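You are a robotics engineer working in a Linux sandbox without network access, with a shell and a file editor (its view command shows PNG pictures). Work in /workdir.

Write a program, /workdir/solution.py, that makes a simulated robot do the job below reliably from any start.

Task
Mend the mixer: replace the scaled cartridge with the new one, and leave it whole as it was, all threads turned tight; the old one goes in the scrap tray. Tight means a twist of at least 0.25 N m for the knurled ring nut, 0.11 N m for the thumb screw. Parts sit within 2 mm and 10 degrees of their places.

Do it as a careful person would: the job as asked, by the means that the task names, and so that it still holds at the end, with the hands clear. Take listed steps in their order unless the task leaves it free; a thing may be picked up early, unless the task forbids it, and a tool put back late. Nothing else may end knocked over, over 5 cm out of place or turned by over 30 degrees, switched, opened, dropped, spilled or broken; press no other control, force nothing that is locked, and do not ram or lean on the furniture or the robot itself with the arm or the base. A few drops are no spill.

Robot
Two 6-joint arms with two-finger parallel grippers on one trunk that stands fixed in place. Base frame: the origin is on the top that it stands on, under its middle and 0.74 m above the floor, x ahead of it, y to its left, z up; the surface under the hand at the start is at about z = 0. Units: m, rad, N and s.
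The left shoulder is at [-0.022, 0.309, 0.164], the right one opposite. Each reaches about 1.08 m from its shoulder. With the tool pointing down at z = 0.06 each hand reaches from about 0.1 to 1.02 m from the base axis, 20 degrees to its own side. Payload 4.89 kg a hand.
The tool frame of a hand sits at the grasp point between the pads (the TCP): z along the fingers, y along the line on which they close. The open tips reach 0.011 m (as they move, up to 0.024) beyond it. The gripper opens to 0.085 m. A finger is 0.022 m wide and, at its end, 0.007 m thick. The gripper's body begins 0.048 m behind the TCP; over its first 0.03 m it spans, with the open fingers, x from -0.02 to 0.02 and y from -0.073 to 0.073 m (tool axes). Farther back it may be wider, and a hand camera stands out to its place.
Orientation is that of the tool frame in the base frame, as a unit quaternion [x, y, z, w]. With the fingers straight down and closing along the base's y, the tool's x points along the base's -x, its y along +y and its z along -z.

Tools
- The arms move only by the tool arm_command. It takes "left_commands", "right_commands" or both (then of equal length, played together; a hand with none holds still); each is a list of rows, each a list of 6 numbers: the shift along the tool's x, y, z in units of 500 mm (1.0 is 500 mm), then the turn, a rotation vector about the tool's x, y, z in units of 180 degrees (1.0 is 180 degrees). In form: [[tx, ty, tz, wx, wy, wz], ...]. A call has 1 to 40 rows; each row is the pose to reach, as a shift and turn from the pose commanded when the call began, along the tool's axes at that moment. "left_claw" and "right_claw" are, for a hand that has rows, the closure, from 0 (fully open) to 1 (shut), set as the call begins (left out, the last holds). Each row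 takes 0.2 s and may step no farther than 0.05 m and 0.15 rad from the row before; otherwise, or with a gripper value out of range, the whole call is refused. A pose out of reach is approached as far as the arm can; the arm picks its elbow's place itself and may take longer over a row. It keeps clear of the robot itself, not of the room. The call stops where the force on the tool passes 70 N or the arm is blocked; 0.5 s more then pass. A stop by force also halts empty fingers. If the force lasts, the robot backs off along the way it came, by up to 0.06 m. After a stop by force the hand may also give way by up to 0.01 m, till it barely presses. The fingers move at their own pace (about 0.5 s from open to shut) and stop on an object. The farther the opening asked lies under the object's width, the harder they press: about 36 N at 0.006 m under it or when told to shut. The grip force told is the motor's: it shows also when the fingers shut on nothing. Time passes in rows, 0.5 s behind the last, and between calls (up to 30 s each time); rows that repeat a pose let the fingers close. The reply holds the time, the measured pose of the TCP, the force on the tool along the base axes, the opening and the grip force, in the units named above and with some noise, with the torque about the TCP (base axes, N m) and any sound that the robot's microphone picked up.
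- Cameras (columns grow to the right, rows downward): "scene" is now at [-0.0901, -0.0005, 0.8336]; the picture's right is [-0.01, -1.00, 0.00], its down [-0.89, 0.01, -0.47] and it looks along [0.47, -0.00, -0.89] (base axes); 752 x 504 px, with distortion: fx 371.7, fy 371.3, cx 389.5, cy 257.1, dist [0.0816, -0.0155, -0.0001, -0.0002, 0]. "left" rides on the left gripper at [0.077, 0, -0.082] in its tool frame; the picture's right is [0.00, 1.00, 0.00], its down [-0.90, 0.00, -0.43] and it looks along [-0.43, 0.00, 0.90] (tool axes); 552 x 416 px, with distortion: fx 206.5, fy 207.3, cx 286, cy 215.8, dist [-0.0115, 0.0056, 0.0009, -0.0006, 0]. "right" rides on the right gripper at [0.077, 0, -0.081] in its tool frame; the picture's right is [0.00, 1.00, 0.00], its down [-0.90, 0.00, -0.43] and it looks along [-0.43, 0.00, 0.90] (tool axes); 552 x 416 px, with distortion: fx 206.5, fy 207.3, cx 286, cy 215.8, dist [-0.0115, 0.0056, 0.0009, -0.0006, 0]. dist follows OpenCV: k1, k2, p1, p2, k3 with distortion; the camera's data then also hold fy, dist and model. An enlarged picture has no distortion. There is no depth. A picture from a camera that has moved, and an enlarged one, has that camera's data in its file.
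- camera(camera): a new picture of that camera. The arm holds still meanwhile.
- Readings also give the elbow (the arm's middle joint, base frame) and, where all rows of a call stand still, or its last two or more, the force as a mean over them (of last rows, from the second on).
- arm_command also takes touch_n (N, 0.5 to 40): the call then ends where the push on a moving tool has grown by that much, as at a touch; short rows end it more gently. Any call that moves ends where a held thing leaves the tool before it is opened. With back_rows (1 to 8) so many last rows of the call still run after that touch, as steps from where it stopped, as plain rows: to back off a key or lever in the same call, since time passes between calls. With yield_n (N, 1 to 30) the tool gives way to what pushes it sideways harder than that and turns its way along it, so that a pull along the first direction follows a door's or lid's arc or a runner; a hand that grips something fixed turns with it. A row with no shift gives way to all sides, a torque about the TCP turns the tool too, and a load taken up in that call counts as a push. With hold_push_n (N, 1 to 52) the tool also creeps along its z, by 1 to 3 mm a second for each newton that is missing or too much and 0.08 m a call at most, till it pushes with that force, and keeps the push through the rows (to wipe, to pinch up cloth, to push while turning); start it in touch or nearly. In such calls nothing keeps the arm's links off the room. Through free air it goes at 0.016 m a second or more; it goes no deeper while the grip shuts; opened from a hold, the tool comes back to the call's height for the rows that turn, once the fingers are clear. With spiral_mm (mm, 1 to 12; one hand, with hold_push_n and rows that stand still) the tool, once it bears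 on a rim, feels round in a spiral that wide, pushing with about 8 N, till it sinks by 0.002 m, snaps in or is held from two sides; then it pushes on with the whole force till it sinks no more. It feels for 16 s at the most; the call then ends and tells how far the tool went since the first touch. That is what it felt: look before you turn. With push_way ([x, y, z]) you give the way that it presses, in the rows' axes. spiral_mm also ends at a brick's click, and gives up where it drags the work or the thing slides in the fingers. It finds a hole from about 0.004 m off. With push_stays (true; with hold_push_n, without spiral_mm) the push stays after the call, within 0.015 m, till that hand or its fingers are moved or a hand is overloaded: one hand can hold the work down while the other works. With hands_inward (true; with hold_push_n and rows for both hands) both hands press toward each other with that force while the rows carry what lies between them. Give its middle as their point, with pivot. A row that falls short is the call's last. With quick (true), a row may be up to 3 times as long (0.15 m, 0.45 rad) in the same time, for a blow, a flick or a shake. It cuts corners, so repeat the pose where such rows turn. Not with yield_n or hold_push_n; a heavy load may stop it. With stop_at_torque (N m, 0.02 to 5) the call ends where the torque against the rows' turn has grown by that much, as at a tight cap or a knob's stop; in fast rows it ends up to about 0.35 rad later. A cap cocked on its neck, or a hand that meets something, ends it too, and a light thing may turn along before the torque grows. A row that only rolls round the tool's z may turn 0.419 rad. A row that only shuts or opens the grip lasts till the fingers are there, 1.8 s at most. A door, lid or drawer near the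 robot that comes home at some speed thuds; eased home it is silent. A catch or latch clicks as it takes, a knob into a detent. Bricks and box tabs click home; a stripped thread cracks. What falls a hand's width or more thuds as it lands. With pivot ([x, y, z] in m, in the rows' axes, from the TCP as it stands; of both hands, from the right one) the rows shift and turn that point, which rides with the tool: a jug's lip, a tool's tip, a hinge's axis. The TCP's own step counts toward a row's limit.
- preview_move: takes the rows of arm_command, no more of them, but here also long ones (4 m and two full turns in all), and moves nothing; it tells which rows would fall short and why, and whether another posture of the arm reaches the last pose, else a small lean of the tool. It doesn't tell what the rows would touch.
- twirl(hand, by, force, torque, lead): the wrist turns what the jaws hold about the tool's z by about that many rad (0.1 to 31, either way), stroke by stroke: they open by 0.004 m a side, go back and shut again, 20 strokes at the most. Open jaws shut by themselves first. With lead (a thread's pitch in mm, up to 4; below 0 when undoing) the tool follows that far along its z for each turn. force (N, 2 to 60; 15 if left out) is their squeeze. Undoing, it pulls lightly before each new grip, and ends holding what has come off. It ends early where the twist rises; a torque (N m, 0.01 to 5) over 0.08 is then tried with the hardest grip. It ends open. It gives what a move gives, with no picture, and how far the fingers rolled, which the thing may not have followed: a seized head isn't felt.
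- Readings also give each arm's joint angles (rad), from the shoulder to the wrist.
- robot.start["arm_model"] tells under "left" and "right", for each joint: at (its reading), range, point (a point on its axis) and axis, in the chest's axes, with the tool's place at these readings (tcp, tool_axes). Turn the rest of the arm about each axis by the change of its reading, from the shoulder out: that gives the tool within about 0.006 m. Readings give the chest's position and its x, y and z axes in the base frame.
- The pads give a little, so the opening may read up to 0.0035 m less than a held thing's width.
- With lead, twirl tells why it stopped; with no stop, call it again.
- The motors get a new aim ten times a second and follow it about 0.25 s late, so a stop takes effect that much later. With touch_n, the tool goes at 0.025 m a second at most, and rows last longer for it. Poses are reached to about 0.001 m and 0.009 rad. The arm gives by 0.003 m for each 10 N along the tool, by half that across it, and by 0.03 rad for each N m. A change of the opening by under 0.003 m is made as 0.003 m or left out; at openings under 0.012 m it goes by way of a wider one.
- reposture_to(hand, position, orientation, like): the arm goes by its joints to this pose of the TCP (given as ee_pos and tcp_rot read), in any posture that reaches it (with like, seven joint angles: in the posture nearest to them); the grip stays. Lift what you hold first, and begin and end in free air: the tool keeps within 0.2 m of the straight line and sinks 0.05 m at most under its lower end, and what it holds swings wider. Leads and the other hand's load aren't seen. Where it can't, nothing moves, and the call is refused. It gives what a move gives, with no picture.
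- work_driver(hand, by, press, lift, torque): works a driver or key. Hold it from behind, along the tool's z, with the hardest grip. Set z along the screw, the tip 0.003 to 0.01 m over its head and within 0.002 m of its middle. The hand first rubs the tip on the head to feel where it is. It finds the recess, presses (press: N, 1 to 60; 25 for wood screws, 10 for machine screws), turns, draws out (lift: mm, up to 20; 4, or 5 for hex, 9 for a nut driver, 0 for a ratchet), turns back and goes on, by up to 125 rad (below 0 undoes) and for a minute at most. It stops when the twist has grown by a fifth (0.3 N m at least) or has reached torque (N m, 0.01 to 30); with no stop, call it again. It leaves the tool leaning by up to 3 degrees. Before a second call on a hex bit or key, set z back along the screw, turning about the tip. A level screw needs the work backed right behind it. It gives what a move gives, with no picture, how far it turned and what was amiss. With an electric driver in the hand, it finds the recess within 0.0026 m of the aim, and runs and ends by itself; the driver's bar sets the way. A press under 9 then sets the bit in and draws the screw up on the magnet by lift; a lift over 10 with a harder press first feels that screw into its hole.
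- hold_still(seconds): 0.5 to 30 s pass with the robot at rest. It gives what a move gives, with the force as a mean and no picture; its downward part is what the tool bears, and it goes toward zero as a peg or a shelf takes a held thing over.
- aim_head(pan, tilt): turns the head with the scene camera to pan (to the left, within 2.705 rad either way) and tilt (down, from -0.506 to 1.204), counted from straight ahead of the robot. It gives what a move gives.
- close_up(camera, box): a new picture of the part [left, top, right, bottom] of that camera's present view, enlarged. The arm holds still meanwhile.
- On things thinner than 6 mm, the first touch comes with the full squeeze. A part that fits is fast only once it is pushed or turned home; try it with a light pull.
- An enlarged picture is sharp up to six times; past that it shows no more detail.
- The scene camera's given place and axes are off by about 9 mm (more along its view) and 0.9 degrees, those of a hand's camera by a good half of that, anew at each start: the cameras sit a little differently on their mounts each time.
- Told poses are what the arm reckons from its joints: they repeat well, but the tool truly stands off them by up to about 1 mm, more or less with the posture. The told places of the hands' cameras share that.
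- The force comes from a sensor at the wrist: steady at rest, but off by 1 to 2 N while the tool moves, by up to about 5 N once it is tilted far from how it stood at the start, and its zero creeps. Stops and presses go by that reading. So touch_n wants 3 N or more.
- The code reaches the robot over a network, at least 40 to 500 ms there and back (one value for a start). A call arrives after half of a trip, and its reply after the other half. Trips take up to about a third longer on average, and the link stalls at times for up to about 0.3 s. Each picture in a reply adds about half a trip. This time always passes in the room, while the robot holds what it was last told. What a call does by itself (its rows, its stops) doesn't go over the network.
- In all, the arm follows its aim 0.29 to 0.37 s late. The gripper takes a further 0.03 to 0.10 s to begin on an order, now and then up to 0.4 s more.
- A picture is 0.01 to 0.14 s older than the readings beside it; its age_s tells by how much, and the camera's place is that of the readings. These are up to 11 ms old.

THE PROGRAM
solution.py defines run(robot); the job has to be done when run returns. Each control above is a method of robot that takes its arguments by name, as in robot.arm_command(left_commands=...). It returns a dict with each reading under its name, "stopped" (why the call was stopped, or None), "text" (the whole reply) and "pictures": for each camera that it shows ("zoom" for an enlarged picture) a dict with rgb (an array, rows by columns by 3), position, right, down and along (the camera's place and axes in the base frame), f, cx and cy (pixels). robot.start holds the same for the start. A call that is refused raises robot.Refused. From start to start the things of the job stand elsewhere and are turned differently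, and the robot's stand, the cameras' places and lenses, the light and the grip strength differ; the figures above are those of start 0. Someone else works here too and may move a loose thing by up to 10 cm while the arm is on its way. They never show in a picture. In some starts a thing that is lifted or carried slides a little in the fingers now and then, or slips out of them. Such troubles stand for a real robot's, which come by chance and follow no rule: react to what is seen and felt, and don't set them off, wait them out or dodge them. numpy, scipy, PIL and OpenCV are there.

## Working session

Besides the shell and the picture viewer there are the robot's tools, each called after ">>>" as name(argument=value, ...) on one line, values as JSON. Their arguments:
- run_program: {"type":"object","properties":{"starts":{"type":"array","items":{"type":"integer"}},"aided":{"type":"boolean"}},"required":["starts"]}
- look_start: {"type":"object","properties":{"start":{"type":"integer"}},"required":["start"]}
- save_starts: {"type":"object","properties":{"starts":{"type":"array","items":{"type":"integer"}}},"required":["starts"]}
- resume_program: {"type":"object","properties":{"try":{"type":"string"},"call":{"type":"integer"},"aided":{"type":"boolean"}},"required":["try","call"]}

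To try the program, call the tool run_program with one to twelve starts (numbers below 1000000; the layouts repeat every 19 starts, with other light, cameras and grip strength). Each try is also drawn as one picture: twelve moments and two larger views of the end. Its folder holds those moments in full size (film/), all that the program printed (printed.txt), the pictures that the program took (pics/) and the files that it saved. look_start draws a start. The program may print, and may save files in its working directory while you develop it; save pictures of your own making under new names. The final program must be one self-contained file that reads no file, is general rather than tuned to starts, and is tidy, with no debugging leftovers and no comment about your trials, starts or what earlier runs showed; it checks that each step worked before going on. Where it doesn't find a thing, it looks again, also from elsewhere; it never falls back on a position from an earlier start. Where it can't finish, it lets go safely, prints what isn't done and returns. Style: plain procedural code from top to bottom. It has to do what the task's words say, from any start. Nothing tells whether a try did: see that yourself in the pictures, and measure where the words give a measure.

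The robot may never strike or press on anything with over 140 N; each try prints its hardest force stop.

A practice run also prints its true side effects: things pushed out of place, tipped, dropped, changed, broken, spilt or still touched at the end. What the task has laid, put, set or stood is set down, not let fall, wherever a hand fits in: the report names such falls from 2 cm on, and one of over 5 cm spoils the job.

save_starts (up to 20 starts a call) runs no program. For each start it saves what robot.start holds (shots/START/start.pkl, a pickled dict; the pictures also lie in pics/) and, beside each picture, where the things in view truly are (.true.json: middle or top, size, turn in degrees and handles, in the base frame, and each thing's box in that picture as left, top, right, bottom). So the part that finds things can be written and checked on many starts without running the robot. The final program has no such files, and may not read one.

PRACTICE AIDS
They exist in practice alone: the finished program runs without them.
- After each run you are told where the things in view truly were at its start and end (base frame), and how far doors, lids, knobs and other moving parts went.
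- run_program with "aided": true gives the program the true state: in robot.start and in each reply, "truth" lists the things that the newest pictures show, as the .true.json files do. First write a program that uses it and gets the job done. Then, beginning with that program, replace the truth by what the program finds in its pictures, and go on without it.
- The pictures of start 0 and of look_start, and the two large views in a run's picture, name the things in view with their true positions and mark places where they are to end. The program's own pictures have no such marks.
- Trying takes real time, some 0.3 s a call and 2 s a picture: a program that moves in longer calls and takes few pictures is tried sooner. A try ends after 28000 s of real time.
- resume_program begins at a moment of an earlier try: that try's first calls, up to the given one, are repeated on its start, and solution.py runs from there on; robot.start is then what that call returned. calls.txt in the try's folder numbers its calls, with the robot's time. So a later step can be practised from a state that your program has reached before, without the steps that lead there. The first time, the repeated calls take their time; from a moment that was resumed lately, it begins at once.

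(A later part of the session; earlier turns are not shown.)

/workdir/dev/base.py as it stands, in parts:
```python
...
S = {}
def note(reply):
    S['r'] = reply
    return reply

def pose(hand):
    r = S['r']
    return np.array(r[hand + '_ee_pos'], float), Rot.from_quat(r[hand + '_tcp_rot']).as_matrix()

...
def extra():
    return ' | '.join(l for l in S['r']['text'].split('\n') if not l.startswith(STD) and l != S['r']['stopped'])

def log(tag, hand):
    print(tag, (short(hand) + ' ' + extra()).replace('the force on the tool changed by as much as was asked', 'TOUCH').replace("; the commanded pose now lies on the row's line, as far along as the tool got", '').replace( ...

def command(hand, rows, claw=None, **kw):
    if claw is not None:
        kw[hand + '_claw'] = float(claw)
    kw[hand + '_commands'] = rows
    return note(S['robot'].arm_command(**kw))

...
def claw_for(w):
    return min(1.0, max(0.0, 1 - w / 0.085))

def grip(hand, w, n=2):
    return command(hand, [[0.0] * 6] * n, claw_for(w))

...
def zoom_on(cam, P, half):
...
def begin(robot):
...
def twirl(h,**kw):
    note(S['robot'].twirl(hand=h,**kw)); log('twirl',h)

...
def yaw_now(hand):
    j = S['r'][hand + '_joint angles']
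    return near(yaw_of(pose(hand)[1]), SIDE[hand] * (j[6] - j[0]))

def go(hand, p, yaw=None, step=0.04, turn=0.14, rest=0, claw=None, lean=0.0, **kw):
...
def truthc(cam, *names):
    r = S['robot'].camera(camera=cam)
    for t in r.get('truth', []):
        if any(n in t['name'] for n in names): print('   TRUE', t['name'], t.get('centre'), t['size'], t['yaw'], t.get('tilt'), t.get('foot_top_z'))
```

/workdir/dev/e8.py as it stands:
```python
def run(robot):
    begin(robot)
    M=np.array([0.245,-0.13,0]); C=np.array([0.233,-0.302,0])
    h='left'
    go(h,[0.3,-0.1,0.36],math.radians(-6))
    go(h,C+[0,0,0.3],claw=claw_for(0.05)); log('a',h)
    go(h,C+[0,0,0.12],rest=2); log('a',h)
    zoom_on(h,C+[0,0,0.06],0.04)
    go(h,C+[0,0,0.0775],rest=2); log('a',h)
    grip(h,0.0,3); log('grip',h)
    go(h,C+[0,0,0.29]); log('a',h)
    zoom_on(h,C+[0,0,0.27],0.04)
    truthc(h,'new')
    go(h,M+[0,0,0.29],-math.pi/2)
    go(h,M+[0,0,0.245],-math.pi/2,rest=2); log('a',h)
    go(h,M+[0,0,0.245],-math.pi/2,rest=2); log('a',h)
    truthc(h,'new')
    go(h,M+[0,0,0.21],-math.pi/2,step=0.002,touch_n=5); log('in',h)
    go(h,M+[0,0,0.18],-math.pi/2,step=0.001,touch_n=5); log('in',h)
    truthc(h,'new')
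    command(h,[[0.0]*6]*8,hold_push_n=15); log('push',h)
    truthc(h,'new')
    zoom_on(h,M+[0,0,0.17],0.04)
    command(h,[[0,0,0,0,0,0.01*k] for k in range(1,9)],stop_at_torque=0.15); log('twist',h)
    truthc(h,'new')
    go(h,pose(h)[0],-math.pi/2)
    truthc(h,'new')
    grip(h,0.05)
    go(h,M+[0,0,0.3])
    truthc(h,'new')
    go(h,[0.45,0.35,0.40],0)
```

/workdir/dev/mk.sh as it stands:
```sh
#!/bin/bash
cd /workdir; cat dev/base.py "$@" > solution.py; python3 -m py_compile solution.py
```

View /workdir/m1.png

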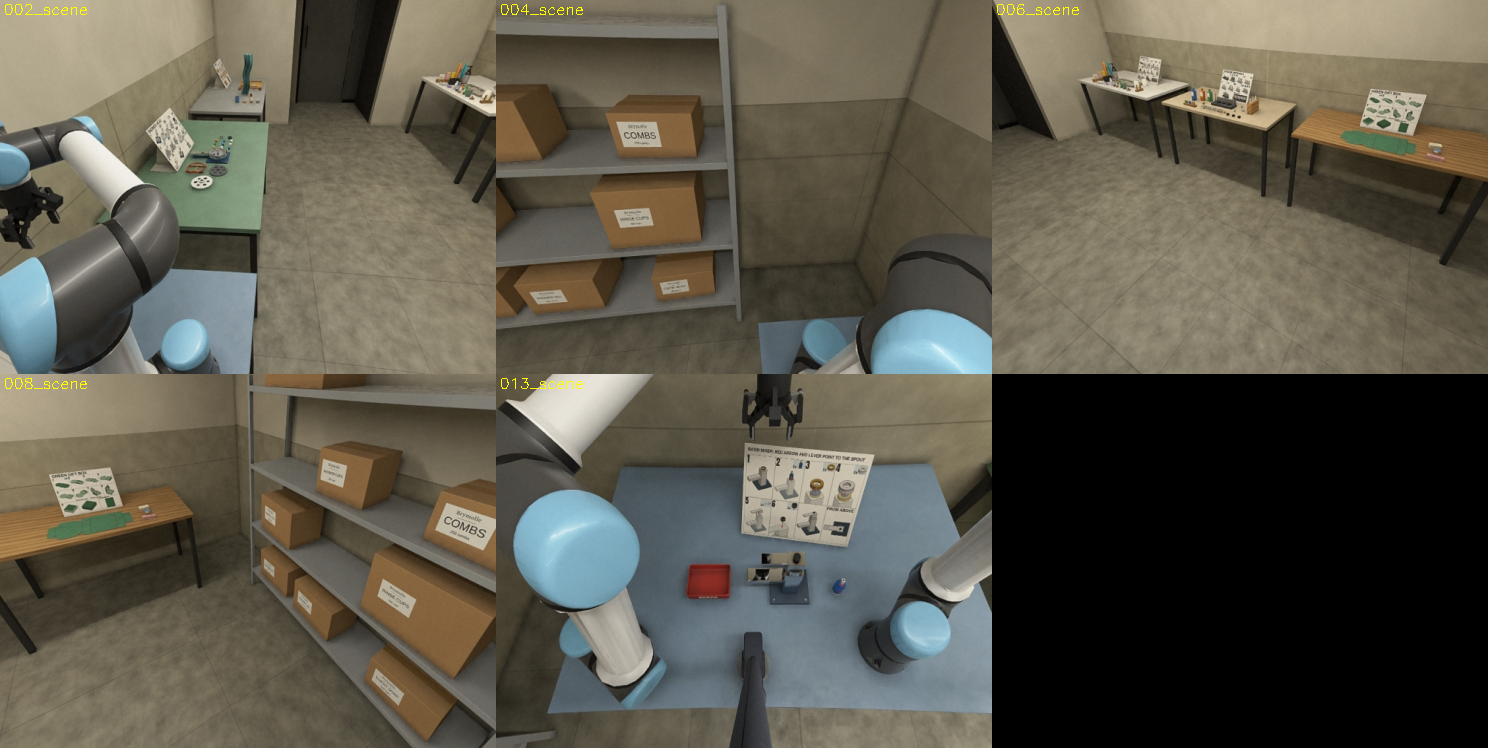

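```bash
cd /workdir; cat >> dev/base.py <<'E'

def roll(h, by, step=0.41, rise=0.0, **kw):
    n = max(1, math.ceil(abs(by) / step))
    return command(h, [[0.0, 0.0, -rise * k / n / 0.5, 0.0, 0.0, by * k / n / math.pi] for k in range(1, n + 1)], **kw)
E
python3 - <<'E'
s=open('dev/e8.py').read()
s=s.replace("    h='left'\n","    go('right',[0.25,-0.85,0.4],-1.2); go('right',[-0.25,-0.87,0.4],-2.2)\n    h='left'\n")
s+='''
    h='right'; Y=math.pi/2
    go('right',[0.25,-0.85,0.4],-1.2)
    L=np.array([0.40,-0.53,0])
    go(h,L+[0,0,0.3],Y,claw=claw_for(0.066))
    go(h,L+[0,0,0.06]); go(h,L+[0,0,0.024],rest=2)
    grip(h,0,3); log('grip nut',h)
    go(h,L+[0,0,0.26]); go(h,M+[0,0,0.26]); go(h,M+[0,0,0.225],rest=2);go(h,M+[0,0,0.225],rest=2)
    truthc(h,'nut')
    go(h,M+[0,0,0.17],step=0.0015,touch_n=4); log('nut on',h)
    truthc(h,'nut')
'''
open('dev/e8.py','w').write(s)
E
dev/mk.sh dev/e8.py
```

```text
(no output)
```

>>> resume_program(try="012_start0", call=131, aided=true)

```text
start 0: the program ran to its end; ended at 596 s after 43 calls; force stops 0; side effects: mx nut is still touched; picture: runs/015_start0/film.png
truly, at the start (base frame, m): new cartridge middle [0.233, -0.302, 0.042], turned -6.0 degrees; mixer lever middle [0.245, -0.09, 0.188], turned -90.0 degrees; chrome shroud middle [0.245, -0.13, 0.161], turned -90.0 degrees; thumb screw middle [0.245, -0.13, 0.199], turned -90.0 degrees; scrap top [0.26, 0.16, 0.004], turned -90.0 degrees; leaflet middle [0.519, -0.174, 0.133], turned -98.0 degrees
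truly, at the end (base frame, m): new cartridge middle [0.245, -0.129, 0.153], turned -90.0 degrees; mixer lever middle [0.36, -0.412, 0.013], turned -90.0 degrees; knurled ring nut middle [0.245, -0.13, 0.163], turned -6.0 degrees; thumb screw middle [0.359, -0.451, 0.024], turned -79.0 degrees; scaled cartridge middle [0.261, 0.159, 0.046], turned -90.0 degrees; scrap top [0.26, 0.16, 0.004], turned -90.0 degrees; leaflet middle [0.519, -0.174, 0.133], turned -98.0 degrees; scrap tray middle [0.26, 0.16, 0.016], turned -90.0 degrees
a t=533.9 p=[0.232, -0.3013, 0.3007] yaw=-5.8 F=[-0.4, 0.2, 1.0] T=[0.0, -0.05, -0.01] w=0.0504 g=0.1 stop= 
a t=536.0 p=[0.2338, -0.302, 0.1201] yaw=-5.8 F=[-0.5, 0.5, -0.3] T=[-0.07, -0.07, 0.0] w=0.0504 g=0.0 stop= 
a t=537.5 p=[0.2329, -0.302, 0.0774] yaw=-5.8 F=[-0.1, -0.4, 0.6] T=[0.07, -0.02, -0.01] w=0.0504 g=0.1 stop= 
grip t=539.0 p=[0.2329, -0.302, 0.0776] yaw=-5.8 F=[-0.1, -0.3, 1.8] T=[0.06, 0.01, 0.0] w=0.026 g=36.5 stop= 
a t=540.8 p=[0.2331, -0.3023, 0.29] yaw=-5.8 F=[-0.4, 0.8, -0.9] T=[-0.11, -0.05, -0.02] w=0.026 g=36.5 stop= 
   TRUE new cartridge [0.234, -0.302, 0.254] [0.035, 0.035, 0.084] -6.0 0 [0.212, 0.296]
a t=545.3 p=[0.2449, -0.1304, 0.2445] yaw=-90.1 F=[0.1, 0.6, -0.4] T=[-0.08, 0.01, -0.01] w=0.026 g=35.7 stop= 
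a t=546.5 p=[0.2456, -0.1294, 0.245] yaw=-90.2 F=[-0.1, 0.7, 0.0] T=[-0.09, -0.01, -0.01] w=0.026 g=36.3 stop= 
   TRUE new cartridge [0.246, -0.129, 0.209] [0.035, 0.035, 0.084] -90.0 0 [0.167, 0.251]
in t=550.9 p=[0.2447, -0.1306, 0.2097] yaw=-90.2 F=[-0.6, 0.2, 0.8] T=[-0.02, -0.06, -0.01] w=0.026 g=35.5 stop= 
in t=556.4 p=[0.2446, -0.13, 0.1888] yaw=-89.6 F=[-0.5, -0.5, 1.3] T=[0.04, -0.09, -0.01] w=0.026 g=35.6 stop=row 25 (left hand): TOUCH 
   TRUE new cartridge [0.245, -0.13, 0.153] [0.035, 0.035, 0.084] -90.0 0 [0.111, 0.195]
push t=558.8 p=[0.2445, -0.1302, 0.1887] yaw=-89.5 F=[-2.4, 2.5, 14.9] T=[0.07, -0.09, 0.0] w=0.026 g=35.8 stop= 
   TRUE new cartridge [0.245, -0.13, 0.153] [0.035, 0.035, 0.084] -89.0 0 [0.111, 0.195]
twist t=560.3 p=[0.2447, -0.1304, 0.1887] yaw=-93.8 F=[-1.6, -0.1, 0.8] T=[-0.06, -0.17, -0.01] w=0.026 g=35.8 stop=row 5 (left hand): the torque grew by the amount asked; the commanded pose is now the measured one 
   TRUE new cartridge [0.245, -0.13, 0.153] [0.035, 0.035, 0.084] -93.0 0 [0.111, 0.195]
   TRUE new cartridge [0.245, -0.13, 0.153] [0.035, 0.035, 0.084] -90.0 1 [0.111, 0.195]
   TRUE new cartridge [0.245, -0.129, 0.153] [0.035, 0.035, 0.084] -90.0 0 [0.111, 0.195]
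grip nut t=581.8 p=[0.3999, -0.5307, 0.0242] yaw=90.0 F=[0.3, -0.3, 0.1] T=[0.06, 0.06, 0.01] w=0.0508 g=35.5 stop= 
   TRUE knurled ring nut [0.245, -0.129, 0.208] [0.051, 0.051, 0.013] -5.0 0 [0.201, 0.214]
nut on t=596.0 p=[0.2447, -0.1302, 0.1807] yaw=90.0 F=[0.2, -0.6, 0.4] T=[0.0, 0.12, 0.02] w=0.0508 g=35.4 stop=row 32 (right hand): TOUCH 
   TRUE knurled ring nut [0.245, -0.13, 0.163] [0.051, 0.051, 0.013] -6.0 0 [0.156, 0.169]
```

```bash
cd /workdir; tail -2 runs/015_start0/calls.txt; cat > dev/e10.py <<'E'
def run(robot):
    begin(robot)
    M=np.array([0.245,-0.13,0])
    h='right'
    for i in range(7):
        room=S['r']["right joints allow a turn about the tool's z of"] if i else [2.0]
        print(room)
        roll(h,min(5.6,room[0]-0.1),rise=-0.00125*min(5.6,room[0])/6.28,stop_at_torque=0.12); log('roll',h)
        truthc(h,'nut')
        if S['r']['stopped']: break
        grip(h,0.06,1)
        roll(h,-5.6); log('back',h)
        grip(h,0,1); log('grip',h)
    command(h,[[0.0]*6]*4); log('still',h)
    for tq in (0.2,0.3,0.4):
        roll(h,0.5,step=0.02,stop_at_torque=tq); log('tight',h)
        truthc(h,'nut')
        command(h,[[0.0]*6]*4); log('still',h)
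E
dev/mk.sh dev/e10.py
```

```text
173 596.0 s arm_command
174 596.0 s camera
```

>>> resume_program(try="015_start0", call=173, aided=true)

```text
start 0: the program ran to its end; ended at 650 s after 34 calls; force stops 0; side effects: mx nut is still touched; picture: runs/016_start0/film.png
truly, at the start (base frame, m): new cartridge middle [0.233, -0.302, 0.042], turned -6.0 degrees; mixer lever middle [0.245, -0.09, 0.188], turned -90.0 degrees; chrome shroud middle [0.245, -0.13, 0.161], turned -90.0 degrees; thumb screw middle [0.245, -0.13, 0.199], turned -90.0 degrees; scrap top [0.26, 0.16, 0.004], turned -90.0 degrees; leaflet middle [0.519, -0.174, 0.133], turned -98.0 degrees
truly, at the end (base frame, m): new cartridge middle [0.245, -0.129, 0.153], turned -90.0 degrees; mixer lever middle [0.36, -0.412, 0.013], turned -90.0 degrees; knurled ring nut middle [0.245, -0.13, 0.158], turned -22.0 degrees; scaled cartridge middle [0.261, 0.159, 0.046], turned -90.0 degrees; scrap top [0.26, 0.16, 0.004], turned -90.0 degrees; leaflet middle [0.519, -0.174, 0.133], turned -98.0 degrees; scrap tray middle [0.26, 0.16, 0.016], turned -90.0 degrees
 T=[-0.03, -0.01, 0.04] w=0.0504 g=34.9 stop= 
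   TRUE knurled ring nut [0.245, -0.13, 0.159] [0.051, 0.051, 0.013] -33.0 0 [0.153, 0.166]
back t=622.8 p=[0.2439, -0.1286, 0.178] yaw=-149.6 F=[0.4, -0.3, -0.3] T=[0.04, 0.05, -0.01] w=0.0609 g=0.1 stop= 
grip t=624.5 p=[0.2447, -0.1297, 0.1784] yaw=-149.7 F=[3.4, -2.3, -0.2] T=[-0.3, -0.2, 0.04] w=0.0508 g=35.5 stop= 
[6.109, 0.0]
roll t=627.9 p=[0.245, -0.1299, 0.1767] yaw=-110.4 F=[5.2, -4.1, 0.0] T=[0.0, 0.34, 0.03] w=0.0508 g=35.2 stop= 
   TRUE knurled ring nut [0.245, -0.13, 0.158] [0.051, 0.051, 0.013] 7.0 0 [0.152, 0.165]
back t=632.9 p=[0.2436, -0.1286, 0.1766] yaw=-149.7 F=[0.3, -0.4, 0.6] T=[0.05, 0.05, 0.0] w=0.0601 g=0.0 stop= 
grip t=634.6 p=[0.2447, -0.1298, 0.1773] yaw=-149.9 F=[2.4, -5.8, 3.7] T=[0.26, 0.15, -0.06] w=0.0508 g=35.7 stop= 
[6.109, 0.0]
roll t=635.7 p=[0.2439, -0.1298, 0.1772] yaw=-175.4 F=[-3.0, -1.4, -0.1] T=[0.43, 0.15, -0.13] w=0.05 g=33.9 stop=row 3 (right hand): the torque grew by the amount asked; the commanded pose is now the measured one 
   TRUE knurled ring nut [0.245, -0.13, 0.158] [0.051, 0.051, 0.013] -7.0 0 [0.152, 0.165]
still t=637.2 p=[0.2439, -0.1298, 0.1771] yaw=-175.1 F=[-2.5, 1.1, 0.1] T=[-0.22, 0.09, 0.11] w=0.05 g=33.5 stop= 
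tight t=640.8 p=[0.2441, -0.1296, 0.1771] yaw=175.8 F=[0.6, 0.2, 0.2] T=[0.41, 0.1, -0.06] w=0.05 g=33.9 stop=row 10 (right hand): the torque grew by the amount asked; the commanded pose is now the measured one 
   TRUE knurled ring nut [0.245, -0.13, 0.158] [0.051, 0.051, 0.013] -15.0 0 [0.151, 0.164]
still t=642.3 p=[0.2441, -0.1296, 0.177] yaw=176.0 F=[0.5, 0.5, 0.3] T=[-0.32, 0.08, 0.17] w=0.05 g=33.3 stop= 
tight t=643.5 p=[0.2441, -0.1296, 0.1769] yaw=174.5 F=[-0.5, -0.8, 0.4] T=[0.32, -0.02, -0.27] w=0.05 g=33.4 stop=row 3 (right hand): the torque grew by the amount asked; the commanded pose is now the measured one 
   TRUE knurled ring nut [0.245, -0.13, 0.158] [0.051, 0.051, 0.013] -17.0 0 [0.151, 0.164]
still t=645.0 p=[0.244, -0.1296, 0.1769] yaw=174.8 F=[0.8, 1.4, 0.2] T=[-0.14, 0.04, 0.18] w=0.05 g=33.4 stop= 
tight t=648.6 p=[0.2439, -0.1294, 0.1767] yaw=167.8 F=[0.3, 0.1, 0.7] T=[-0.3, 0.17, 0.05] w=0.05 g=33.3 stop=row 8 (right hand): the torque grew by the amount asked; the commanded pose is now the measured one 
   TRUE knurled ring nut [0.245, -0.13, 0.158] [0.051, 0.051, 0.013] -22.0 0 [0.151, 0.164]
still t=650.1 p=[0.2436, -0.1296, 0.1766] yaw=167.9 F=[1.0, 0.1, 0.1] T=[0.31, -0.02, 0.12] w=0.05 g=33.3 stop=
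```

```bash
cd /workdir; head -16 runs/016_start0/printed.txt | cut -c1-200; tail -22 runs/016_start0/calls.txt | head -12
```

```text
[2.0]
roll t=597.8 p=[0.2444, -0.1297, 0.18] yaw=-18.5 F=[0.3, 0.4, -0.2] T=[0.03, 0.06, 0.01] w=0.0508 g=35.6 stop= 
   TRUE knurled ring nut [0.245, -0.13, 0.162] [0.051, 0.051, 0.013] -115.0 0 [0.156, 0.169]
back t=601.8 p=[0.2436, -0.1285, 0.1798] yaw=-149.8 F=[0.7, -0.5, 0.0] T=[0.08, 0.11, 0.0] w=0.0601 g=0.1 stop= right hand out of reach, approached as far as the arm can: row 11 (row 11: joint 6 at it
grip t=603.9 p=[0.2445, -0.1299, 0.1801] yaw=-149.9 F=[3.1, -2.7, -0.2] T=[-0.17, -0.03, 0.01] w=0.05 g=36.0 stop= 
[6.109, 0.0]
roll t=607.3 p=[0.2448, -0.1301, 0.1791] yaw=-111.0 F=[3.9, -5.6, 0.1] T=[0.12, 0.05, 0.04] w=0.05 g=36.2 stop= 
   TRUE knurled ring nut [0.245, -0.13, 0.161] [0.051, 0.051, 0.013] -76.0 0 [0.154, 0.167]
back t=612.3 p=[0.2439, -0.1287, 0.1789] yaw=-149.6 F=[0.1, -0.4, 0.2] T=[0.07, 0.01, 0.0] w=0.0605 g=0.0 stop= 
grip t=614.0 p=[0.2448, -0.1298, 0.1797] yaw=-149.6 F=[2.9, -4.7, 2.7] T=[0.1, 0.08, -0.01] w=0.0504 g=35.7 stop= 
[6.109, 0.0]
roll t=617.4 p=[0.2449, -0.1298, 0.1783] yaw=-110.2 F=[3.8, -3.9, 0.3] T=[-0.03, -0.01, 0.04] w=0.0504 g=34.9 stop= 
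   TRUE knurled ring nut [0.245, -0.13, 0.159] [0.051, 0.051, 0.013] -33.0 0 [0.153, 0.166]
back t=622.8 p=[0.2439, -0.1286, 0.178] yaw=-149.6 F=[0.4, -0.3, -0.3] T=[0.04, 0.05, -0.01] w=0.0609 g=0.1 stop= 
grip t=624.5 p=[0.2447, -0.1297, 0.1784] yaw=-149.7 F=[3.4, -2.3, -0.2] T=[-0.3, -0.2, 0.04] w=0.0508 g=35.5 stop= 
[6.109, 0.0]
186 617.4 s arm_command
187 617.5 s camera
188 619.4 s arm_command
189 622.8 s arm_command
190 624.5 s arm_command
191 627.9 s arm_command
192 628.0 s camera
193 629.5 s arm_command
194 632.9 s arm_command
195 634.6 s arm_command
196 635.7 s arm_command
197 635.7 s camera
```

```bash
cd /workdir; cat > dev/e11.py <<'E'
def sample(h,n=6):
    out=[]
    for i in range(n):
        note(S['robot'].hold_still(seconds=0.5)); out.append(S['r'][h+'_wrist_torque'][2])
    print('   Tz',out)
def run(robot):
    begin(robot)
    h='right'
    for tq in (0.3,0.45,0.6):
        twirl(h,by=2,force=30,torque=tq,lead=1.5)
        truthc(h,'nut')
    grip(h,0,2); log('grip',h); sample(h)
    for i in range(10):
        roll(h,-0.02); sample(h,3); print(round(math.degrees(yaw_now(h)),1),end=' '); truthc(h,'nut')
E
dev/mk.sh dev/e11.py
```

```text
(no output)
```

>>> resume_program(try="016_start0", call=194, aided=true)

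```text
start 0: the program ran to its end; ended at 723 s after 65 calls; force stops 0; side effects: mx nut is still touched; picture: runs/017_start0/film.png
truly, at the start (base frame, m): new cartridge middle [0.233, -0.302, 0.042], turned -6.0 degrees; mixer lever middle [0.245, -0.09, 0.188], turned -90.0 degrees; chrome shroud middle [0.245, -0.13, 0.161], turned -90.0 degrees; thumb screw middle [0.245, -0.13, 0.199], turned -90.0 degrees; scrap top [0.26, 0.16, 0.004], turned -90.0 degrees; leaflet middle [0.519, -0.174, 0.133], turned -98.0 degrees
truly, at the end (base frame, m): new cartridge middle [0.245, -0.129, 0.153], turned -89.0 degrees; mixer lever middle [0.36, -0.412, 0.013], turned -90.0 degrees; knurled ring nut middle [0.245, -0.13, 0.158], turned -20.0 degrees; scaled cartridge middle [0.261, 0.159, 0.046], turned -90.0 degrees; scrap top [0.26, 0.16, 0.004], turned -90.0 degrees; leaflet middle [0.519, -0.174, 0.133], turned -98.0 degrees; scrap tray middle [0.26, 0.16, 0.016], turned -90.0 degrees
twirl t=646.4 p=[0.2447, -0.13, 0.1774] yaw=170.1 F=[0.4, -0.5, -0.2] T=[0.07, 0.06, -0.01] w=0.0645 g=0.2 stop=the twist at the wrist rose to the torque asked for fingers rolled: 0.419 | strokes: 2 | stopped: the twist at the wrist rose to the torque asked for
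   TRUE knurled ring nut [0.245, -0.13, 0.158] [0.051, 0.051, 0.013] -22.0 0 [0.151, 0.164]
twirl t=659.1 p=[0.2447, -0.13, 0.1773] yaw=166.6 F=[0.3, -0.7, -0.7] T=[0.12, 0.03, -0.01] w=0.0748 g=0.1 stop=the twist at the wrist rose to the torque asked for fingers rolled: 0.0 | strokes: 2 | stopped: the twist at the wrist rose to the torque asked for
   TRUE knurled ring nut [0.245, -0.13, 0.158] [0.051, 0.051, 0.013] -25.0 0 [0.151, 0.164]
twirl t=672.0 p=[0.2445, -0.1299, 0.1777] yaw=161.9 F=[0.2, -0.7, -0.3] T=[0.11, 0.02, -0.01] w=0.0752 g=0.1 stop=the twist at the wrist rose to the torque asked for fingers rolled: 0.0 | strokes: 2 | stopped: the twist at the wrist rose to the torque asked for
   TRUE knurled ring nut [0.245, -0.13, 0.158] [0.051, 0.051, 0.013] -25.0 0 [0.151, 0.164]
grip t=674.0 p=[0.2445, -0.1298, 0.1778] yaw=162.2 F=[1.2, 0.1, -0.3] T=[-0.25, 0.27, 0.22] w=0.0504 g=35.5 stop= 
   Tz [0.31, -0.02, 0.31, 0.08, 0.3, 0.41]
   Tz [0.11, 0.04, 0.31]
163.3    TRUE knurled ring nut [0.245, -0.13, 0.158] [0.051, 0.051, 0.013] -26.0 0 [0.151, 0.164]
   Tz [0.18, 0.16, -0.03]
164.4    TRUE knurled ring nut [0.245, -0.13, 0.158] [0.051, 0.051, 0.013] -26.0 0 [0.151, 0.164]
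   Tz [0.0, -0.15, -0.06]
165.4    TRUE knurled ring nut [0.245, -0.13, 0.158] [0.051, 0.051, 0.013] -26.0 0 [0.151, 0.164]
   Tz [-0.02, -0.31, -0.19]
166.3    TRUE knurled ring nut [0.245, -0.13, 0.158] [0.051, 0.051, 0.013] -25.0 0 [0.151, 0.164]
   Tz [-0.41, -0.09, -0.47]
167.1    TRUE knurled ring nut [0.245, -0.13, 0.158] [0.051, 0.051, 0.013] -25.0 0 [0.151, 0.164]
   Tz [-0.41, -0.22, -0.35]
168.2    TRUE knurled ring nut [0.245, -0.13, 0.158] [0.051, 0.051, 0.013] -25.0 0 [0.151, 0.164]
   Tz [-0.61, -0.1, -0.22]
169.2    TRUE knurled ring nut [0.245, -0.13, 0.158] [0.051, 0.051, 0.013] -24.0 0 [0.151, 0.164]
   Tz [-0.09, -0.21, -0.51]
170.5    TRUE knurled ring nut [0.245, -0.13, 0.158] [0.051, 0.051, 0.013] -23.0 0 [0.151, 0.164]
   Tz [-0.03, -0.05, 0.04]
171.6    TRUE knurled ring nut [0.245, -0.13, 0.158] [0.051, 0.051, 0.013] -21.0 0 [0.151, 0.164]
   Tz [0.05, -0.38, 0.09]
172.8    TRUE knurled ring nut [0.245, -0.13, 0.158] [0.051, 0.051, 0.013] -20.0 0 [0.151, 0.164]
```

```bash
cd /workdir; cat > dev/e11.py <<'E'
def sample(h,n=6):
    out=[]
    for i in range(n):
        note(S['robot'].hold_still(seconds=0.5)); out.append(S['r'][h+'_wrist_torque'][2])
    return 'Tz %.2f sd %.2f'%(np.mean(out),np.std(out))
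def tr(h,name):
    r = S['robot'].camera(camera=h)
    return [(t['yaw'],t['foot_top_z']) for t in r['truth'] if name in t['name']]
def run(robot):
    begin(robot)
    h='right'
    grip(h,0,2); log('grip',h); print(sample(h))
    for i in range(22):
        roll(h,0.05); e=extra()+str(S['r']['stopped'] or ''); print(round(math.degrees(yaw_now(h)),1),sample(h,8),tr(h,'nut'),e)
        if 'crack' in e: break
E
dev/mk.sh dev/e11.py
```

```text
(no output)
```

>>> resume_program(try="016_start0", call=194, aided=true)

```text
start 0: the program ran to its end; ended at 847 s after 229 calls; force stops 0; side effects: mx nut is still touched; picture: runs/018_start0/film.png
truly, at the start (base frame, m): new cartridge middle [0.233, -0.302, 0.042], turned -6.0 degrees; mixer lever middle [0.245, -0.09, 0.188], turned -90.0 degrees; chrome shroud middle [0.245, -0.13, 0.161], turned -90.0 degrees; thumb screw middle [0.245, -0.13, 0.199], turned -90.0 degrees; scrap top [0.26, 0.16, 0.004], turned -90.0 degrees; leaflet middle [0.519, -0.174, 0.133], turned -98.0 degrees
truly, at the end (base frame, m): new cartridge middle [0.245, -0.129, 0.153], turned -90.0 degrees; mixer lever middle [0.36, -0.412, 0.013], turned -90.0 degrees; knurled ring nut middle [0.245, -0.13, 0.158], turned -26.0 degrees; scaled cartridge middle [0.261, 0.159, 0.046], turned -90.0 degrees; scrap top [0.26, 0.16, 0.004], turned -90.0 degrees; leaflet middle [0.519, -0.174, 0.133], turned -98.0 degrees; scrap tray middle [0.26, 0.16, 0.016], turned -90.0 degrees
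grip t=634.4 p=[0.2448, -0.13, 0.1776] yaw=-150.0 F=[3.2, -5.2, 1.4] T=[0.15, 0.16, -0.06] w=0.0508 g=35.1 stop= 
Tz -0.01 sd 0.03
207.4 Tz -0.01 sd 0.03 [(4.0, [0.152, 0.165])] 
204.7 Tz -0.02 sd 0.03 [(1.0, [0.152, 0.165])] 
201.6 Tz -0.01 sd 0.05 [(-2.0, [0.152, 0.165])] 
199.0 Tz -0.03 sd 0.07 [(-5.0, [0.152, 0.165])] 
196.2 Tz -0.03 sd 0.10 [(-7.0, [0.152, 0.165])] 
193.6 Tz 0.01 sd 0.14 [(-10.0, [0.152, 0.165])] 
190.7 Tz 0.01 sd 0.13 [(-13.0, [0.151, 0.164])] 
187.7 Tz 0.07 sd 0.21 [(-16.0, [0.151, 0.164])] 
185.4 Tz 0.05 sd 0.18 [(-18.0, [0.151, 0.164])] 
182.3 Tz 0.01 sd 0.22 [(-20.0, [0.151, 0.164])] 
179.4 Tz -0.01 sd 0.24 [(-20.0, [0.151, 0.164])] 
176.3 Tz -0.09 sd 0.19 [(-19.0, [0.151, 0.164])] 
173.5 Tz -0.08 sd 0.17 [(-19.0, [0.151, 0.164])] 
171.3 Tz 0.17 sd 0.17 [(-20.0, [0.151, 0.164])] 
168.6 Tz 0.27 sd 0.11 [(-22.0, [0.151, 0.164])] 
165.7 Tz 0.32 sd 0.09 [(-25.0, [0.151, 0.164])] 
163.2 Tz 0.34 sd 0.17 [(-25.0, [0.151, 0.164])] 
159.7 Tz 0.18 sd 0.14 [(-26.0, [0.151, 0.164])] 
156.9 Tz 0.17 sd 0.13 [(-26.0, [0.151, 0.164])] 
154.0 Tz 0.05 sd 0.12 [(-26.0, [0.151, 0.164])] 
150.8 Tz -0.03 sd 0.13 [(-26.0, [0.151, 0.164])] 
147.8 Tz -0.24 sd 0.14 [(-26.0, [0.151, 0.164])]
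```

```bash
cd /workdir; sed -n '83,90p' runs/011_start0/calls.txt; cat > dev/e11.py <<'E'
def sample(h,n=6):
    out=[]
    for i in range(n):
        note(S['robot'].hold_still(seconds=0.5)); out.append(S['r'][h+'_wrist_torque'][2])
    return 'Tz %.2f sd %.2f'%(np.mean(out),np.std(out))
def tr(h,name):
    r = S['robot'].camera(camera=h)
    return [(t['yaw'],t['foot_top_z']) for t in r['truth'] if name in t['name']]
def run(robot):
    begin(robot)
    h='right'
    grip(h,0,2); log('grip',h); print(sample(h,10))
    for i in range(8):
        roll(h,-0.04); e=extra()+str(S['r']['stopped'] or ''); print(round(math.degrees(yaw_now(h)),1),sample(h,6),tr(h,'nut'),e)
    for by,step in ((0.8,0.1),(0.4,0.1),(0.4,0.4),(0.8,0.4)):
        roll(h,by,step); log('roll',h); print(round(math.degrees(yaw_now(h)),1),sample(h,6),tr(h,'nut'))
    grip(h,0.06);grip(h,0)
    for i in range(12):
        roll(h,-0.04); e=extra()+str(S['r']['stopped'] or ''); print(round(math.degrees(yaw_now(h)),1),sample(h,6),tr(h,'nut'),e)
E
dev/mk.sh dev/e11.py
```

```text
83 245.2 s camera
84 245.3 s camera
85 245.3 s camera
86 246.6 s arm_command
87 248.1 s arm_command
88 249.5 s arm_command
89 311.4 s twirl
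90 311.5 s camera
```

>>> resume_program(try="011_start0", call=87, aided=true)

```text
start 0: the program ran to its end; ended at 444 s after 207 calls; force stops 0; side effects: mx nut is still touched; picture: runs/019_start0/film.png
truly, at the start (base frame, m): new cartridge middle [0.233, -0.302, 0.042], turned -6.0 degrees; mixer lever middle [0.245, -0.09, 0.188], turned -90.0 degrees; chrome shroud middle [0.245, -0.13, 0.161], turned -90.0 degrees; thumb screw middle [0.245, -0.13, 0.199], turned -90.0 degrees; scrap top [0.26, 0.16, 0.004], turned -90.0 degrees; leaflet middle [0.519, -0.174, 0.133], turned -98.0 degrees
truly, at the end (base frame, m): new cartridge middle [0.233, -0.302, 0.042], turned -6.0 degrees; mixer lever middle [0.36, -0.412, 0.013], turned -90.0 degrees; knurled ring nut middle [0.245, -0.13, 0.158], turned -111.0 degrees; chrome shroud middle [0.44, -0.45, 0.011], turned -90.0 degrees; thumb screw middle [0.359, -0.451, 0.024], turned -79.0 degrees; scaled cartridge middle [0.245, -0.13, 0.153], turned -90.0 degrees; scrap top [0.26, 0.16, 0.004], turned -90.0 degrees; leaflet middle [0.519, -0.174, 0.133], turned -98.0 degrees; scrap tray middle [0.26, 0.16, 0.016], turned -90.0 degrees
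grip t=250.2 p=[0.2447, -0.1297, 0.1743] yaw=90.3 F=[-1.9, -1.0, 1.2] T=[0.07, -0.33, 0.11] w=0.0508 g=35.4 stop= 
Tz -0.01 sd 0.11
92.1 Tz -0.03 sd 0.06 [(-88.0, [0.152, 0.165])] 
94.9 Tz -0.01 sd 0.05 [(-85.0, [0.152, 0.165])] 
97.0 Tz 0.01 sd 0.03 [(-83.0, [0.152, 0.165])] 
99.1 Tz -0.02 sd 0.04 [(-81.0, [0.152, 0.165])] 
101.8 Tz -0.03 sd 0.03 [(-79.0, [0.152, 0.165])] 
103.9 Tz 0.01 sd 0.01 [(-76.0, [0.152, 0.165])] 
106.1 Tz 0.01 sd 0.02 [(-74.0, [0.152, 0.165])] 
108.6 Tz -0.01 sd 0.03 [(-72.0, [0.152, 0.165])] 
roll t=320.8 p=[0.245, -0.1297, 0.1743] yaw=63.6 F=[0.6, -0.2, 0.3] T=[-0.01, -0.2, 0.52] w=0.05 g=32.8 stop= 
63.6 Tz 0.01 sd 0.30 [(-105.0, [0.151, 0.164])]
roll t=328.6 p=[0.2451, -0.1297, 0.1742] yaw=40.2 F=[0.6, -0.7, 0.5] T=[0.08, 0.04, 0.16] w=0.0504 g=34.8 stop= 
40.2 Tz -0.15 sd 0.24 [(-110.0, [0.151, 0.164])]
roll t=335.9 p=[0.2447, -0.1298, 0.1735] yaw=17.4 F=[0.5, -0.2, -0.3] T=[0.08, 0.11, 0.23] w=0.0508 g=35.1 stop= 
17.4 Tz -0.07 sd 0.23 [(-111.0, [0.151, 0.164])]
roll t=343.3 p=[0.245, -0.1297, 0.1736] yaw=-28.2 F=[0.3, 0.2, 0.0] T=[0.06, 0.06, 0.36] w=0.0508 g=35.8 stop= 
-28.2 Tz -0.15 sd 0.16 [(-114.0, [0.151, 0.164])]
-27.7 Tz -0.19 sd 0.17 [(-114.0, [0.151, 0.164])] 
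-25.0 Tz -0.04 sd 0.17 [(-114.0, [0.151, 0.164])] 
-22.8 Tz -0.01 sd 0.14 [(-114.0, [0.151, 0.164])] 
-20.5 Tz 0.11 sd 0.13 [(-114.0, [0.151, 0.164])] 
-18.3 Tz 0.15 sd 0.15 [(-114.0, [0.151, 0.164])] 
-15.2 Tz 0.26 sd 0.15 [(-114.0, [0.151, 0.164])] 
-13.6 Tz 0.05 sd 0.19 [(-114.0, [0.151, 0.164])] 
-11.9 Tz -0.37 sd 0.23 [(-113.0, [0.151, 0.164])] 
-9.8 Tz -0.30 sd 0.24 [(-113.0, [0.151, 0.164])] 
-6.8 Tz -0.47 sd 0.10 [(-112.0, [0.151, 0.164])] 
-4.8 Tz -0.27 sd 0.24 [(-112.0, [0.151, 0.164])] 
-1.9 Tz -0.18 sd 0.19 [(-111.0, [0.151, 0.164])]
```

```bash
cd /workdir; cat > dev/e12.py <<'E'
def run(robot):
    begin(robot)
    M=np.array([0.245,-0.13,0])
    h='right'; Y=math.pi/2
    twirl(h,by=2,force=30,torque=0.5,lead=1.5)
    truthc(h,'nut')
    go(h,M+[0,0,0.26]); L=np.array([0.4403,-0.45,0])
    go(h,L+[0,0,0.26],Y,claw=claw_for(0.072))
    go(h,L+[0,0,0.06]); go(h,L+[0,0,0.0245],rest=2)
    grip(h,0,3); log('grip shroud',h)
    go(h,L+[0,0,0.26]); go(h,M+[0,0,0.26]); go(h,M+[0,0,0.228],rest=2);go(h,M+[0,0,0.228],rest=2)
    truthc(h,'shroud')
    go(h,M+[0,0,0.17],step=0.0015,touch_n=4); log('shroud on',h)
    truthc(h,'shroud')
    for f in (10,20):
        command(h,[[0.0]*6]*6,hold_push_n=f); log('push',h)
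        truthc(h,'shroud')
    grip(h,0.072);log('open',h)
    go(h,M+[0,0,0.26]); truthc(h,'shroud')
    L=np.array([0.3598,-0.4475,0])
    go(h,L+[0,0,0.26],Y,claw=claw_for(0.06))
    go(h,L+[0,0,0.06]); go(h,L+[0,0,0.026],rest=2)
    grip(h,0,3); log('grip lever',h)
    M2=M+[0,0.003,0]
    go(h,L+[0,0,0.26]); go(h,M2+[0,0,0.26]); go(h,M2+[0,0,0.228],rest=2);go(h,M2+[0,0,0.228],rest=2)
    truthc(h,'lever','screw')
    go(h,M2+[0,0,0.19],step=0.001,touch_n=4); log('lever on',h)
    truthc(h,'lever','screw')
    command(h,[[0.0]*6]*6,hold_push_n=10); log('push',h)
    truthc(h,'lever','screw')
    grip(h,0.06);log('open',h)
    truthc(h,'lever','screw')
    go(h,M+[0,0,0.229]);  grip(h,0.03)
    zoom_on(h,M+[0,0,0.2],0.04)
    go(h,M+[0,0,0.229],3.5,rest=2)
    grip(h,0,2); log('grip screw',h)
    truthc(h,'lever','screw')
E
dev/mk.sh dev/e12.py
```

```text
(no output)
```

>>> resume_program(try="016_start0", call=194, aided=true)

```text
start 0: the program ran to its end; ended at 710 s after 44 calls; force stops 0; side effects: mx screw is still touched; picture: runs/020_start0/film.png
truly, at the start (base frame, m): new cartridge middle [0.233, -0.302, 0.042], turned -6.0 degrees; mixer lever middle [0.245, -0.09, 0.188], turned -90.0 degrees; chrome shroud middle [0.245, -0.13, 0.161], turned -90.0 degrees; thumb screw middle [0.245, -0.13, 0.199], turned -90.0 degrees; scrap top [0.26, 0.16, 0.004], turned -90.0 degrees; leaflet middle [0.519, -0.174, 0.133], turned -98.0 degrees
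truly, at the end (base frame, m): mixer lever middle [0.247, -0.09, 0.187], turned -92.0 degrees; chrome shroud middle [0.245, -0.13, 0.161], turned -90.0 degrees; thumb screw middle [0.245, -0.13, 0.202], turned -79.0 degrees; scaled cartridge middle [0.261, 0.159, 0.046], turned -90.0 degrees; scrap top [0.26, 0.16, 0.004], turned -90.0 degrees; leaflet middle [0.519, -0.174, 0.133], turned -98.0 degrees; scrap tray middle [0.26, 0.16, 0.016], turned -90.0 degrees
=[0.4405, -0.4493, 0.025] yaw=89.8 F=[-0.4, -0.1, 2.9] T=[0.07, 0.08, -0.01] w=0.058 g=35.5 stop= 
   TRUE chrome shroud [0.245, -0.131, 0.214] [0.058, 0.058, 0.021] -90.0 0 [0.203, 0.225]
shroud on t=675.0 p=[0.2452, -0.1295, 0.1763] yaw=89.8 F=[0.7, -0.4, 0.8] T=[0.07, 0.09, 0.0] w=0.058 g=36.1 stop=row 38 (right hand): TOUCH 
   TRUE chrome shroud [0.245, -0.13, 0.162] [0.058, 0.058, 0.021] -90.0 0 [0.151, 0.172]
push t=677.0 p=[0.2454, -0.1292, 0.1762] yaw=89.8 F=[-1.5, -1.6, 11.0] T=[-0.01, 0.14, -0.01] w=0.058 g=35.7 stop= 
   TRUE chrome shroud [0.246, -0.13, 0.162] [0.058, 0.058, 0.021] -90.0 0 [0.151, 0.172]
push t=678.9 p=[0.245, -0.1292, 0.175] yaw=89.8 F=[-4.9, -0.1, 16.8] T=[0.0, 0.17, -0.01] w=0.058 g=35.6 stop= heard: snap
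   TRUE chrome shroud [0.245, -0.13, 0.161] [0.058, 0.058, 0.021] -90.0 0 [0.15, 0.171]
open t=680.6 p=[0.2449, -0.1292, 0.175] yaw=89.8 F=[0.5, -0.2, 0.4] T=[0.04, 0.06, 0.0] w=0.072 g=0.1 stop= 
   TRUE chrome shroud [0.245, -0.13, 0.161] [0.058, 0.058, 0.021] -90.0 0 [0.15, 0.171]
grip lever t=688.8 p=[0.3601, -0.4471, 0.0262] yaw=89.8 F=[-0.3, -0.9, 0.2] T=[0.13, -0.05, 0.0] w=0.0441 g=36.2 stop= 
   TRUE mixer lever [0.245, -0.092, 0.214] [0.131, 0.044, 0.025] -90.0 1 [0.201, 0.228]
   TRUE thumb screw [0.246, -0.132, 0.225] [0.021, 0.021, 0.024] -79.0 1 [0.213, 0.238]
lever on t=698.6 p=[0.2453, -0.127, 0.22] yaw=89.8 F=[0.2, 0.5, 0.4] T=[0.09, 0.05, -0.01] w=0.0441 g=35.6 stop=row 12 (right hand): TOUCH 
   TRUE mixer lever [0.246, -0.091, 0.207] [0.131, 0.044, 0.025] -90.0 1 [0.193, 0.22]
   TRUE thumb screw [0.246, -0.131, 0.218] [0.021, 0.021, 0.024] -79.0 1 [0.206, 0.23]
push t=700.5 p=[0.2455, -0.1261, 0.21] yaw=90.0 F=[0.2, 4.1, 0.1] T=[0.12, 0.01, 0.02] w=0.0441 g=35.2 stop= 
   TRUE mixer lever [0.245, -0.09, 0.197] [0.131, 0.044, 0.025] -90.0 1 [0.183, 0.21]
   TRUE thumb screw [0.246, -0.13, 0.208] [0.021, 0.021, 0.024] -79.0 1 [0.196, 0.22]
open t=702.3 p=[0.2455, -0.126, 0.21] yaw=89.8 F=[0.4, -0.2, 0.4] T=[0.04, 0.06, 0.01] w=0.0605 g=0.1 stop= 
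   TRUE mixer lever [0.247, -0.09, 0.187] [0.131, 0.044, 0.025] -92.0 1 [0.173, 0.201]
   TRUE thumb screw [0.245, -0.13, 0.202] [0.021, 0.021, 0.024] -79.0 0 [0.19, 0.214]
grip screw t=709.7 p=[0.2454, -0.1294, 0.2291] yaw=-159.1 F=[0.9, -0.9, 0.3] T=[0.15, 0.13, 0.0] w=0.0208 g=35.5 stop= 
   TRUE mixer lever [0.247, -0.09, 0.187] [0.131, 0.044, 0.025] -92.0 1 [0.173, 0.201]
   TRUE thumb screw [0.245, -0.13, 0.202] [0.021, 0.021, 0.024] -79.0 0 [0.19, 0.214]
```

```bash
cd /workdir; tail -2 runs/020*/calls.txt; head -5 runs/020*/printed.txt | cut -c1-250
```

```text
237 709.7 s arm_command
238 709.7 s camera
twirl t=651.1 p=[0.2448, -0.1295, 0.1772] yaw=112.2 F=[0.3, -0.4, 0.2] T=[0.06, 0.04, -0.02] w=0.064 g=0.2 stop= fingers rolled: 2.007 | strokes: 3
   TRUE knurled ring nut [0.245, -0.13, 0.158] [0.051, 0.051, 0.013] -26.0 0 [0.151, 0.164]
grip shroud t=659.8 p=[0.4405, -0.4493, 0.025] yaw=89.8 F=[-0.4, -0.1, 2.9] T=[0.07, 0.08, -0.01] w=0.058 g=35.5 stop= 
   TRUE chrome shroud [0.245, -0.131, 0.214] [0.058, 0.058, 0.021] -90.0 0 [0.203, 0.225]
shroud on t=675.0 p=[0.2452, -0.1295, 0.1763] yaw=89.8 F=[0.7, -0.4, 0.8] T=[0.07, 0.09, 0.0] w=0.058 g=36.1 stop=row 38 (right hand): TOUCH 
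```

```bash
cd /workdir; cat > dev/e13.py <<'E'
def sample(h,n=6):
    out=[]
    for i in range(n):
        note(S['robot'].hold_still(seconds=0.5)); out.append(S['r'][h+'_wrist_torque'][2])
    return 'Tz %.2f sd %.2f'%(np.mean(out),np.std(out))
def tr(h,*names):
    r = S['robot'].camera(camera=h)
    return [(t['yaw'],t['centre'],t['foot_top_z']) for t in r['truth'] if any(name in t['name'] for name in names)]
def run(robot):
    begin(robot)
    h='right'
    for i in range(7):
        roll(h,5.6,rise=-0.0009,stop_at_torque=0.06); log('roll',h)
        print(tr(h,'screw','lever'))
        if S['r']['stopped']: break
        grip(h,0.03,1)
        roll(h,-5.6)
        grip(h,0,1)
    grip(h,0.03,1);go(h,pose(h)[0],2.5); grip(h,0,1)
    for i in range(12):
        roll(h,0.05); e=extra()+str(S['r']['stopped'] or ''); print(round(math.degrees(yaw_now(h)),1),sample(h,5),tr(h,'screw','lever'),e)
        if 'crack' in e: break
E
dev/mk.sh dev/e13.py
```

```text
(no output)
```

>>> resume_program(try="020_start0", call=237, aided=true)

```text
start 0: the program ran to its end; ended at 834 s after 111 calls; force stops 0; side effects: mx screw is still touched; picture: runs/021_start0/film.png
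truly, at the start (base frame, m): new cartridge middle [0.233, -0.302, 0.042], turned -6.0 degrees; mixer lever middle [0.245, -0.09, 0.188], turned -90.0 degrees; chrome shroud middle [0.245, -0.13, 0.161], turned -90.0 degrees; thumb screw middle [0.245, -0.13, 0.199], turned -90.0 degrees; scrap top [0.26, 0.16, 0.004], turned -90.0 degrees; leaflet middle [0.519, -0.174, 0.133], turned -98.0 degrees
truly, at the end (base frame, m): mixer lever middle [0.245, -0.09, 0.187], turned -90.0 degrees; chrome shroud middle [0.245, -0.13, 0.161], turned -90.0 degrees; thumb screw middle [0.245, -0.13, 0.199], turned -108.0 degrees; scaled cartridge middle [0.261, 0.159, 0.046], turned -90.0 degrees; scrap top [0.26, 0.16, 0.004], turned -90.0 degrees; leaflet middle [0.519, -0.174, 0.133], turned -98.0 degrees; scrap tray middle [0.26, 0.16, 0.016], turned -90.0 degrees
2, 0.26, 0.02] w=0.0208 g=35.2 stop= 
[(-92.0, [0.246, -0.09, 0.187], [0.173, 0.201]), (-40.0, [0.245, -0.13, 0.201], [0.189, 0.213])]
roll t=723.5 p=[0.2452, -0.1291, 0.2274] yaw=-120.3 F=[-2.9, -0.9, 0.1] T=[0.09, 0.28, 0.0] w=0.0208 g=35.6 stop= 
[(-91.0, [0.246, -0.09, 0.187], [0.173, 0.201]), (-1.0, [0.245, -0.13, 0.201], [0.189, 0.213])]
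roll t=734.6 p=[0.2453, -0.1291, 0.2266] yaw=-120.3 F=[2.3, 2.5, -0.1] T=[0.27, 0.24, 0.02] w=0.0208 g=35.1 stop= 
[(-91.0, [0.245, -0.09, 0.187], [0.173, 0.201]), (39.0, [0.245, -0.13, 0.2], [0.188, 0.212])]
roll t=745.7 p=[0.2451, -0.1294, 0.2255] yaw=-120.3 F=[0.5, -1.6, 0.1] T=[0.18, 0.24, -0.03] w=0.0208 g=36.5 stop= 
[(-90.0, [0.245, -0.09, 0.187], [0.173, 0.201]), (77.0, [0.245, -0.13, 0.199], [0.187, 0.211])]
roll t=754.4 p=[0.2442, -0.1305, 0.2252] yaw=42.7 F=[1.0, -2.7, -0.2] T=[0.12, -0.06, -0.06] w=0.0204 g=35.6 stop=row 9 (right hand): the torque grew by the amount asked; the commanded pose is now the measured one 
[(-90.0, [0.245, -0.09, 0.187], [0.175, 0.2]), (-81.0, [0.245, -0.13, 0.199], [0.187, 0.211])]
140.8 Tz 0.02 sd 0.00 [(-90.0, [0.245, -0.09, 0.187], [0.175, 0.2]), (-83.0, [0.245, -0.13, 0.199], [0.187, 0.211])] 
137.8 Tz 0.02 sd 0.00 [(-90.0, [0.245, -0.09, 0.187], [0.175, 0.2]), (-86.0, [0.245, -0.13, 0.199], [0.187, 0.211])] 
134.8 Tz 0.01 sd 0.00 [(-90.0, [0.245, -0.09, 0.187], [0.175, 0.2]), (-89.0, [0.245, -0.13, 0.199], [0.187, 0.211])] 
132.0 Tz -0.02 sd 0.00 [(-90.0, [0.245, -0.09, 0.187], [0.175, 0.2]), (-92.0, [0.245, -0.13, 0.199], [0.187, 0.211])] 
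129.4 Tz 0.02 sd 0.01 [(-90.0, [0.245, -0.09, 0.187], [0.175, 0.2]), (-94.0, [0.245, -0.13, 0.199], [0.187, 0.211])] 
126.4 Tz 0.02 sd 0.02 [(-90.0, [0.245, -0.09, 0.187], [0.175, 0.2]), (-97.0, [0.245, -0.13, 0.199], [0.187, 0.211])] 
123.8 Tz 0.01 sd 0.02 [(-90.0, [0.245, -0.09, 0.187], [0.175, 0.2]), (-99.0, [0.245, -0.13, 0.199], [0.187, 0.211])] 
121.0 Tz 0.03 sd 0.01 [(-90.0, [0.245, -0.09, 0.187], [0.175, 0.2]), (-102.0, [0.245, -0.13, 0.199], [0.187, 0.211])] 
118.0 Tz 0.04 sd 0.02 [(-90.0, [0.245, -0.09, 0.187], [0.175, 0.2]), (-105.0, [0.245, -0.13, 0.199], [0.187, 0.211])] 
115.1 Tz 0.04 sd 0.02 [(-90.0, [0.245, -0.09, 0.187], [0.175, 0.2]), (-107.0, [0.245, -0.13, 0.199], [0.187, 0.211])] 
112.4 Tz 0.04 sd 0.01 [(-90.0, [0.245, -0.09, 0.187], [0.175, 0.2]), (-108.0, [0.245, -0.13, 0.199], [0.187, 0.211])] 
109.3 Tz -0.01 sd 0.02 [(-90.0, [0.245, -0.09, 0.187], [0.175, 0.2]), (-108.0, [0.245, -0.13, 0.199], [0.187, 0.211])]
```

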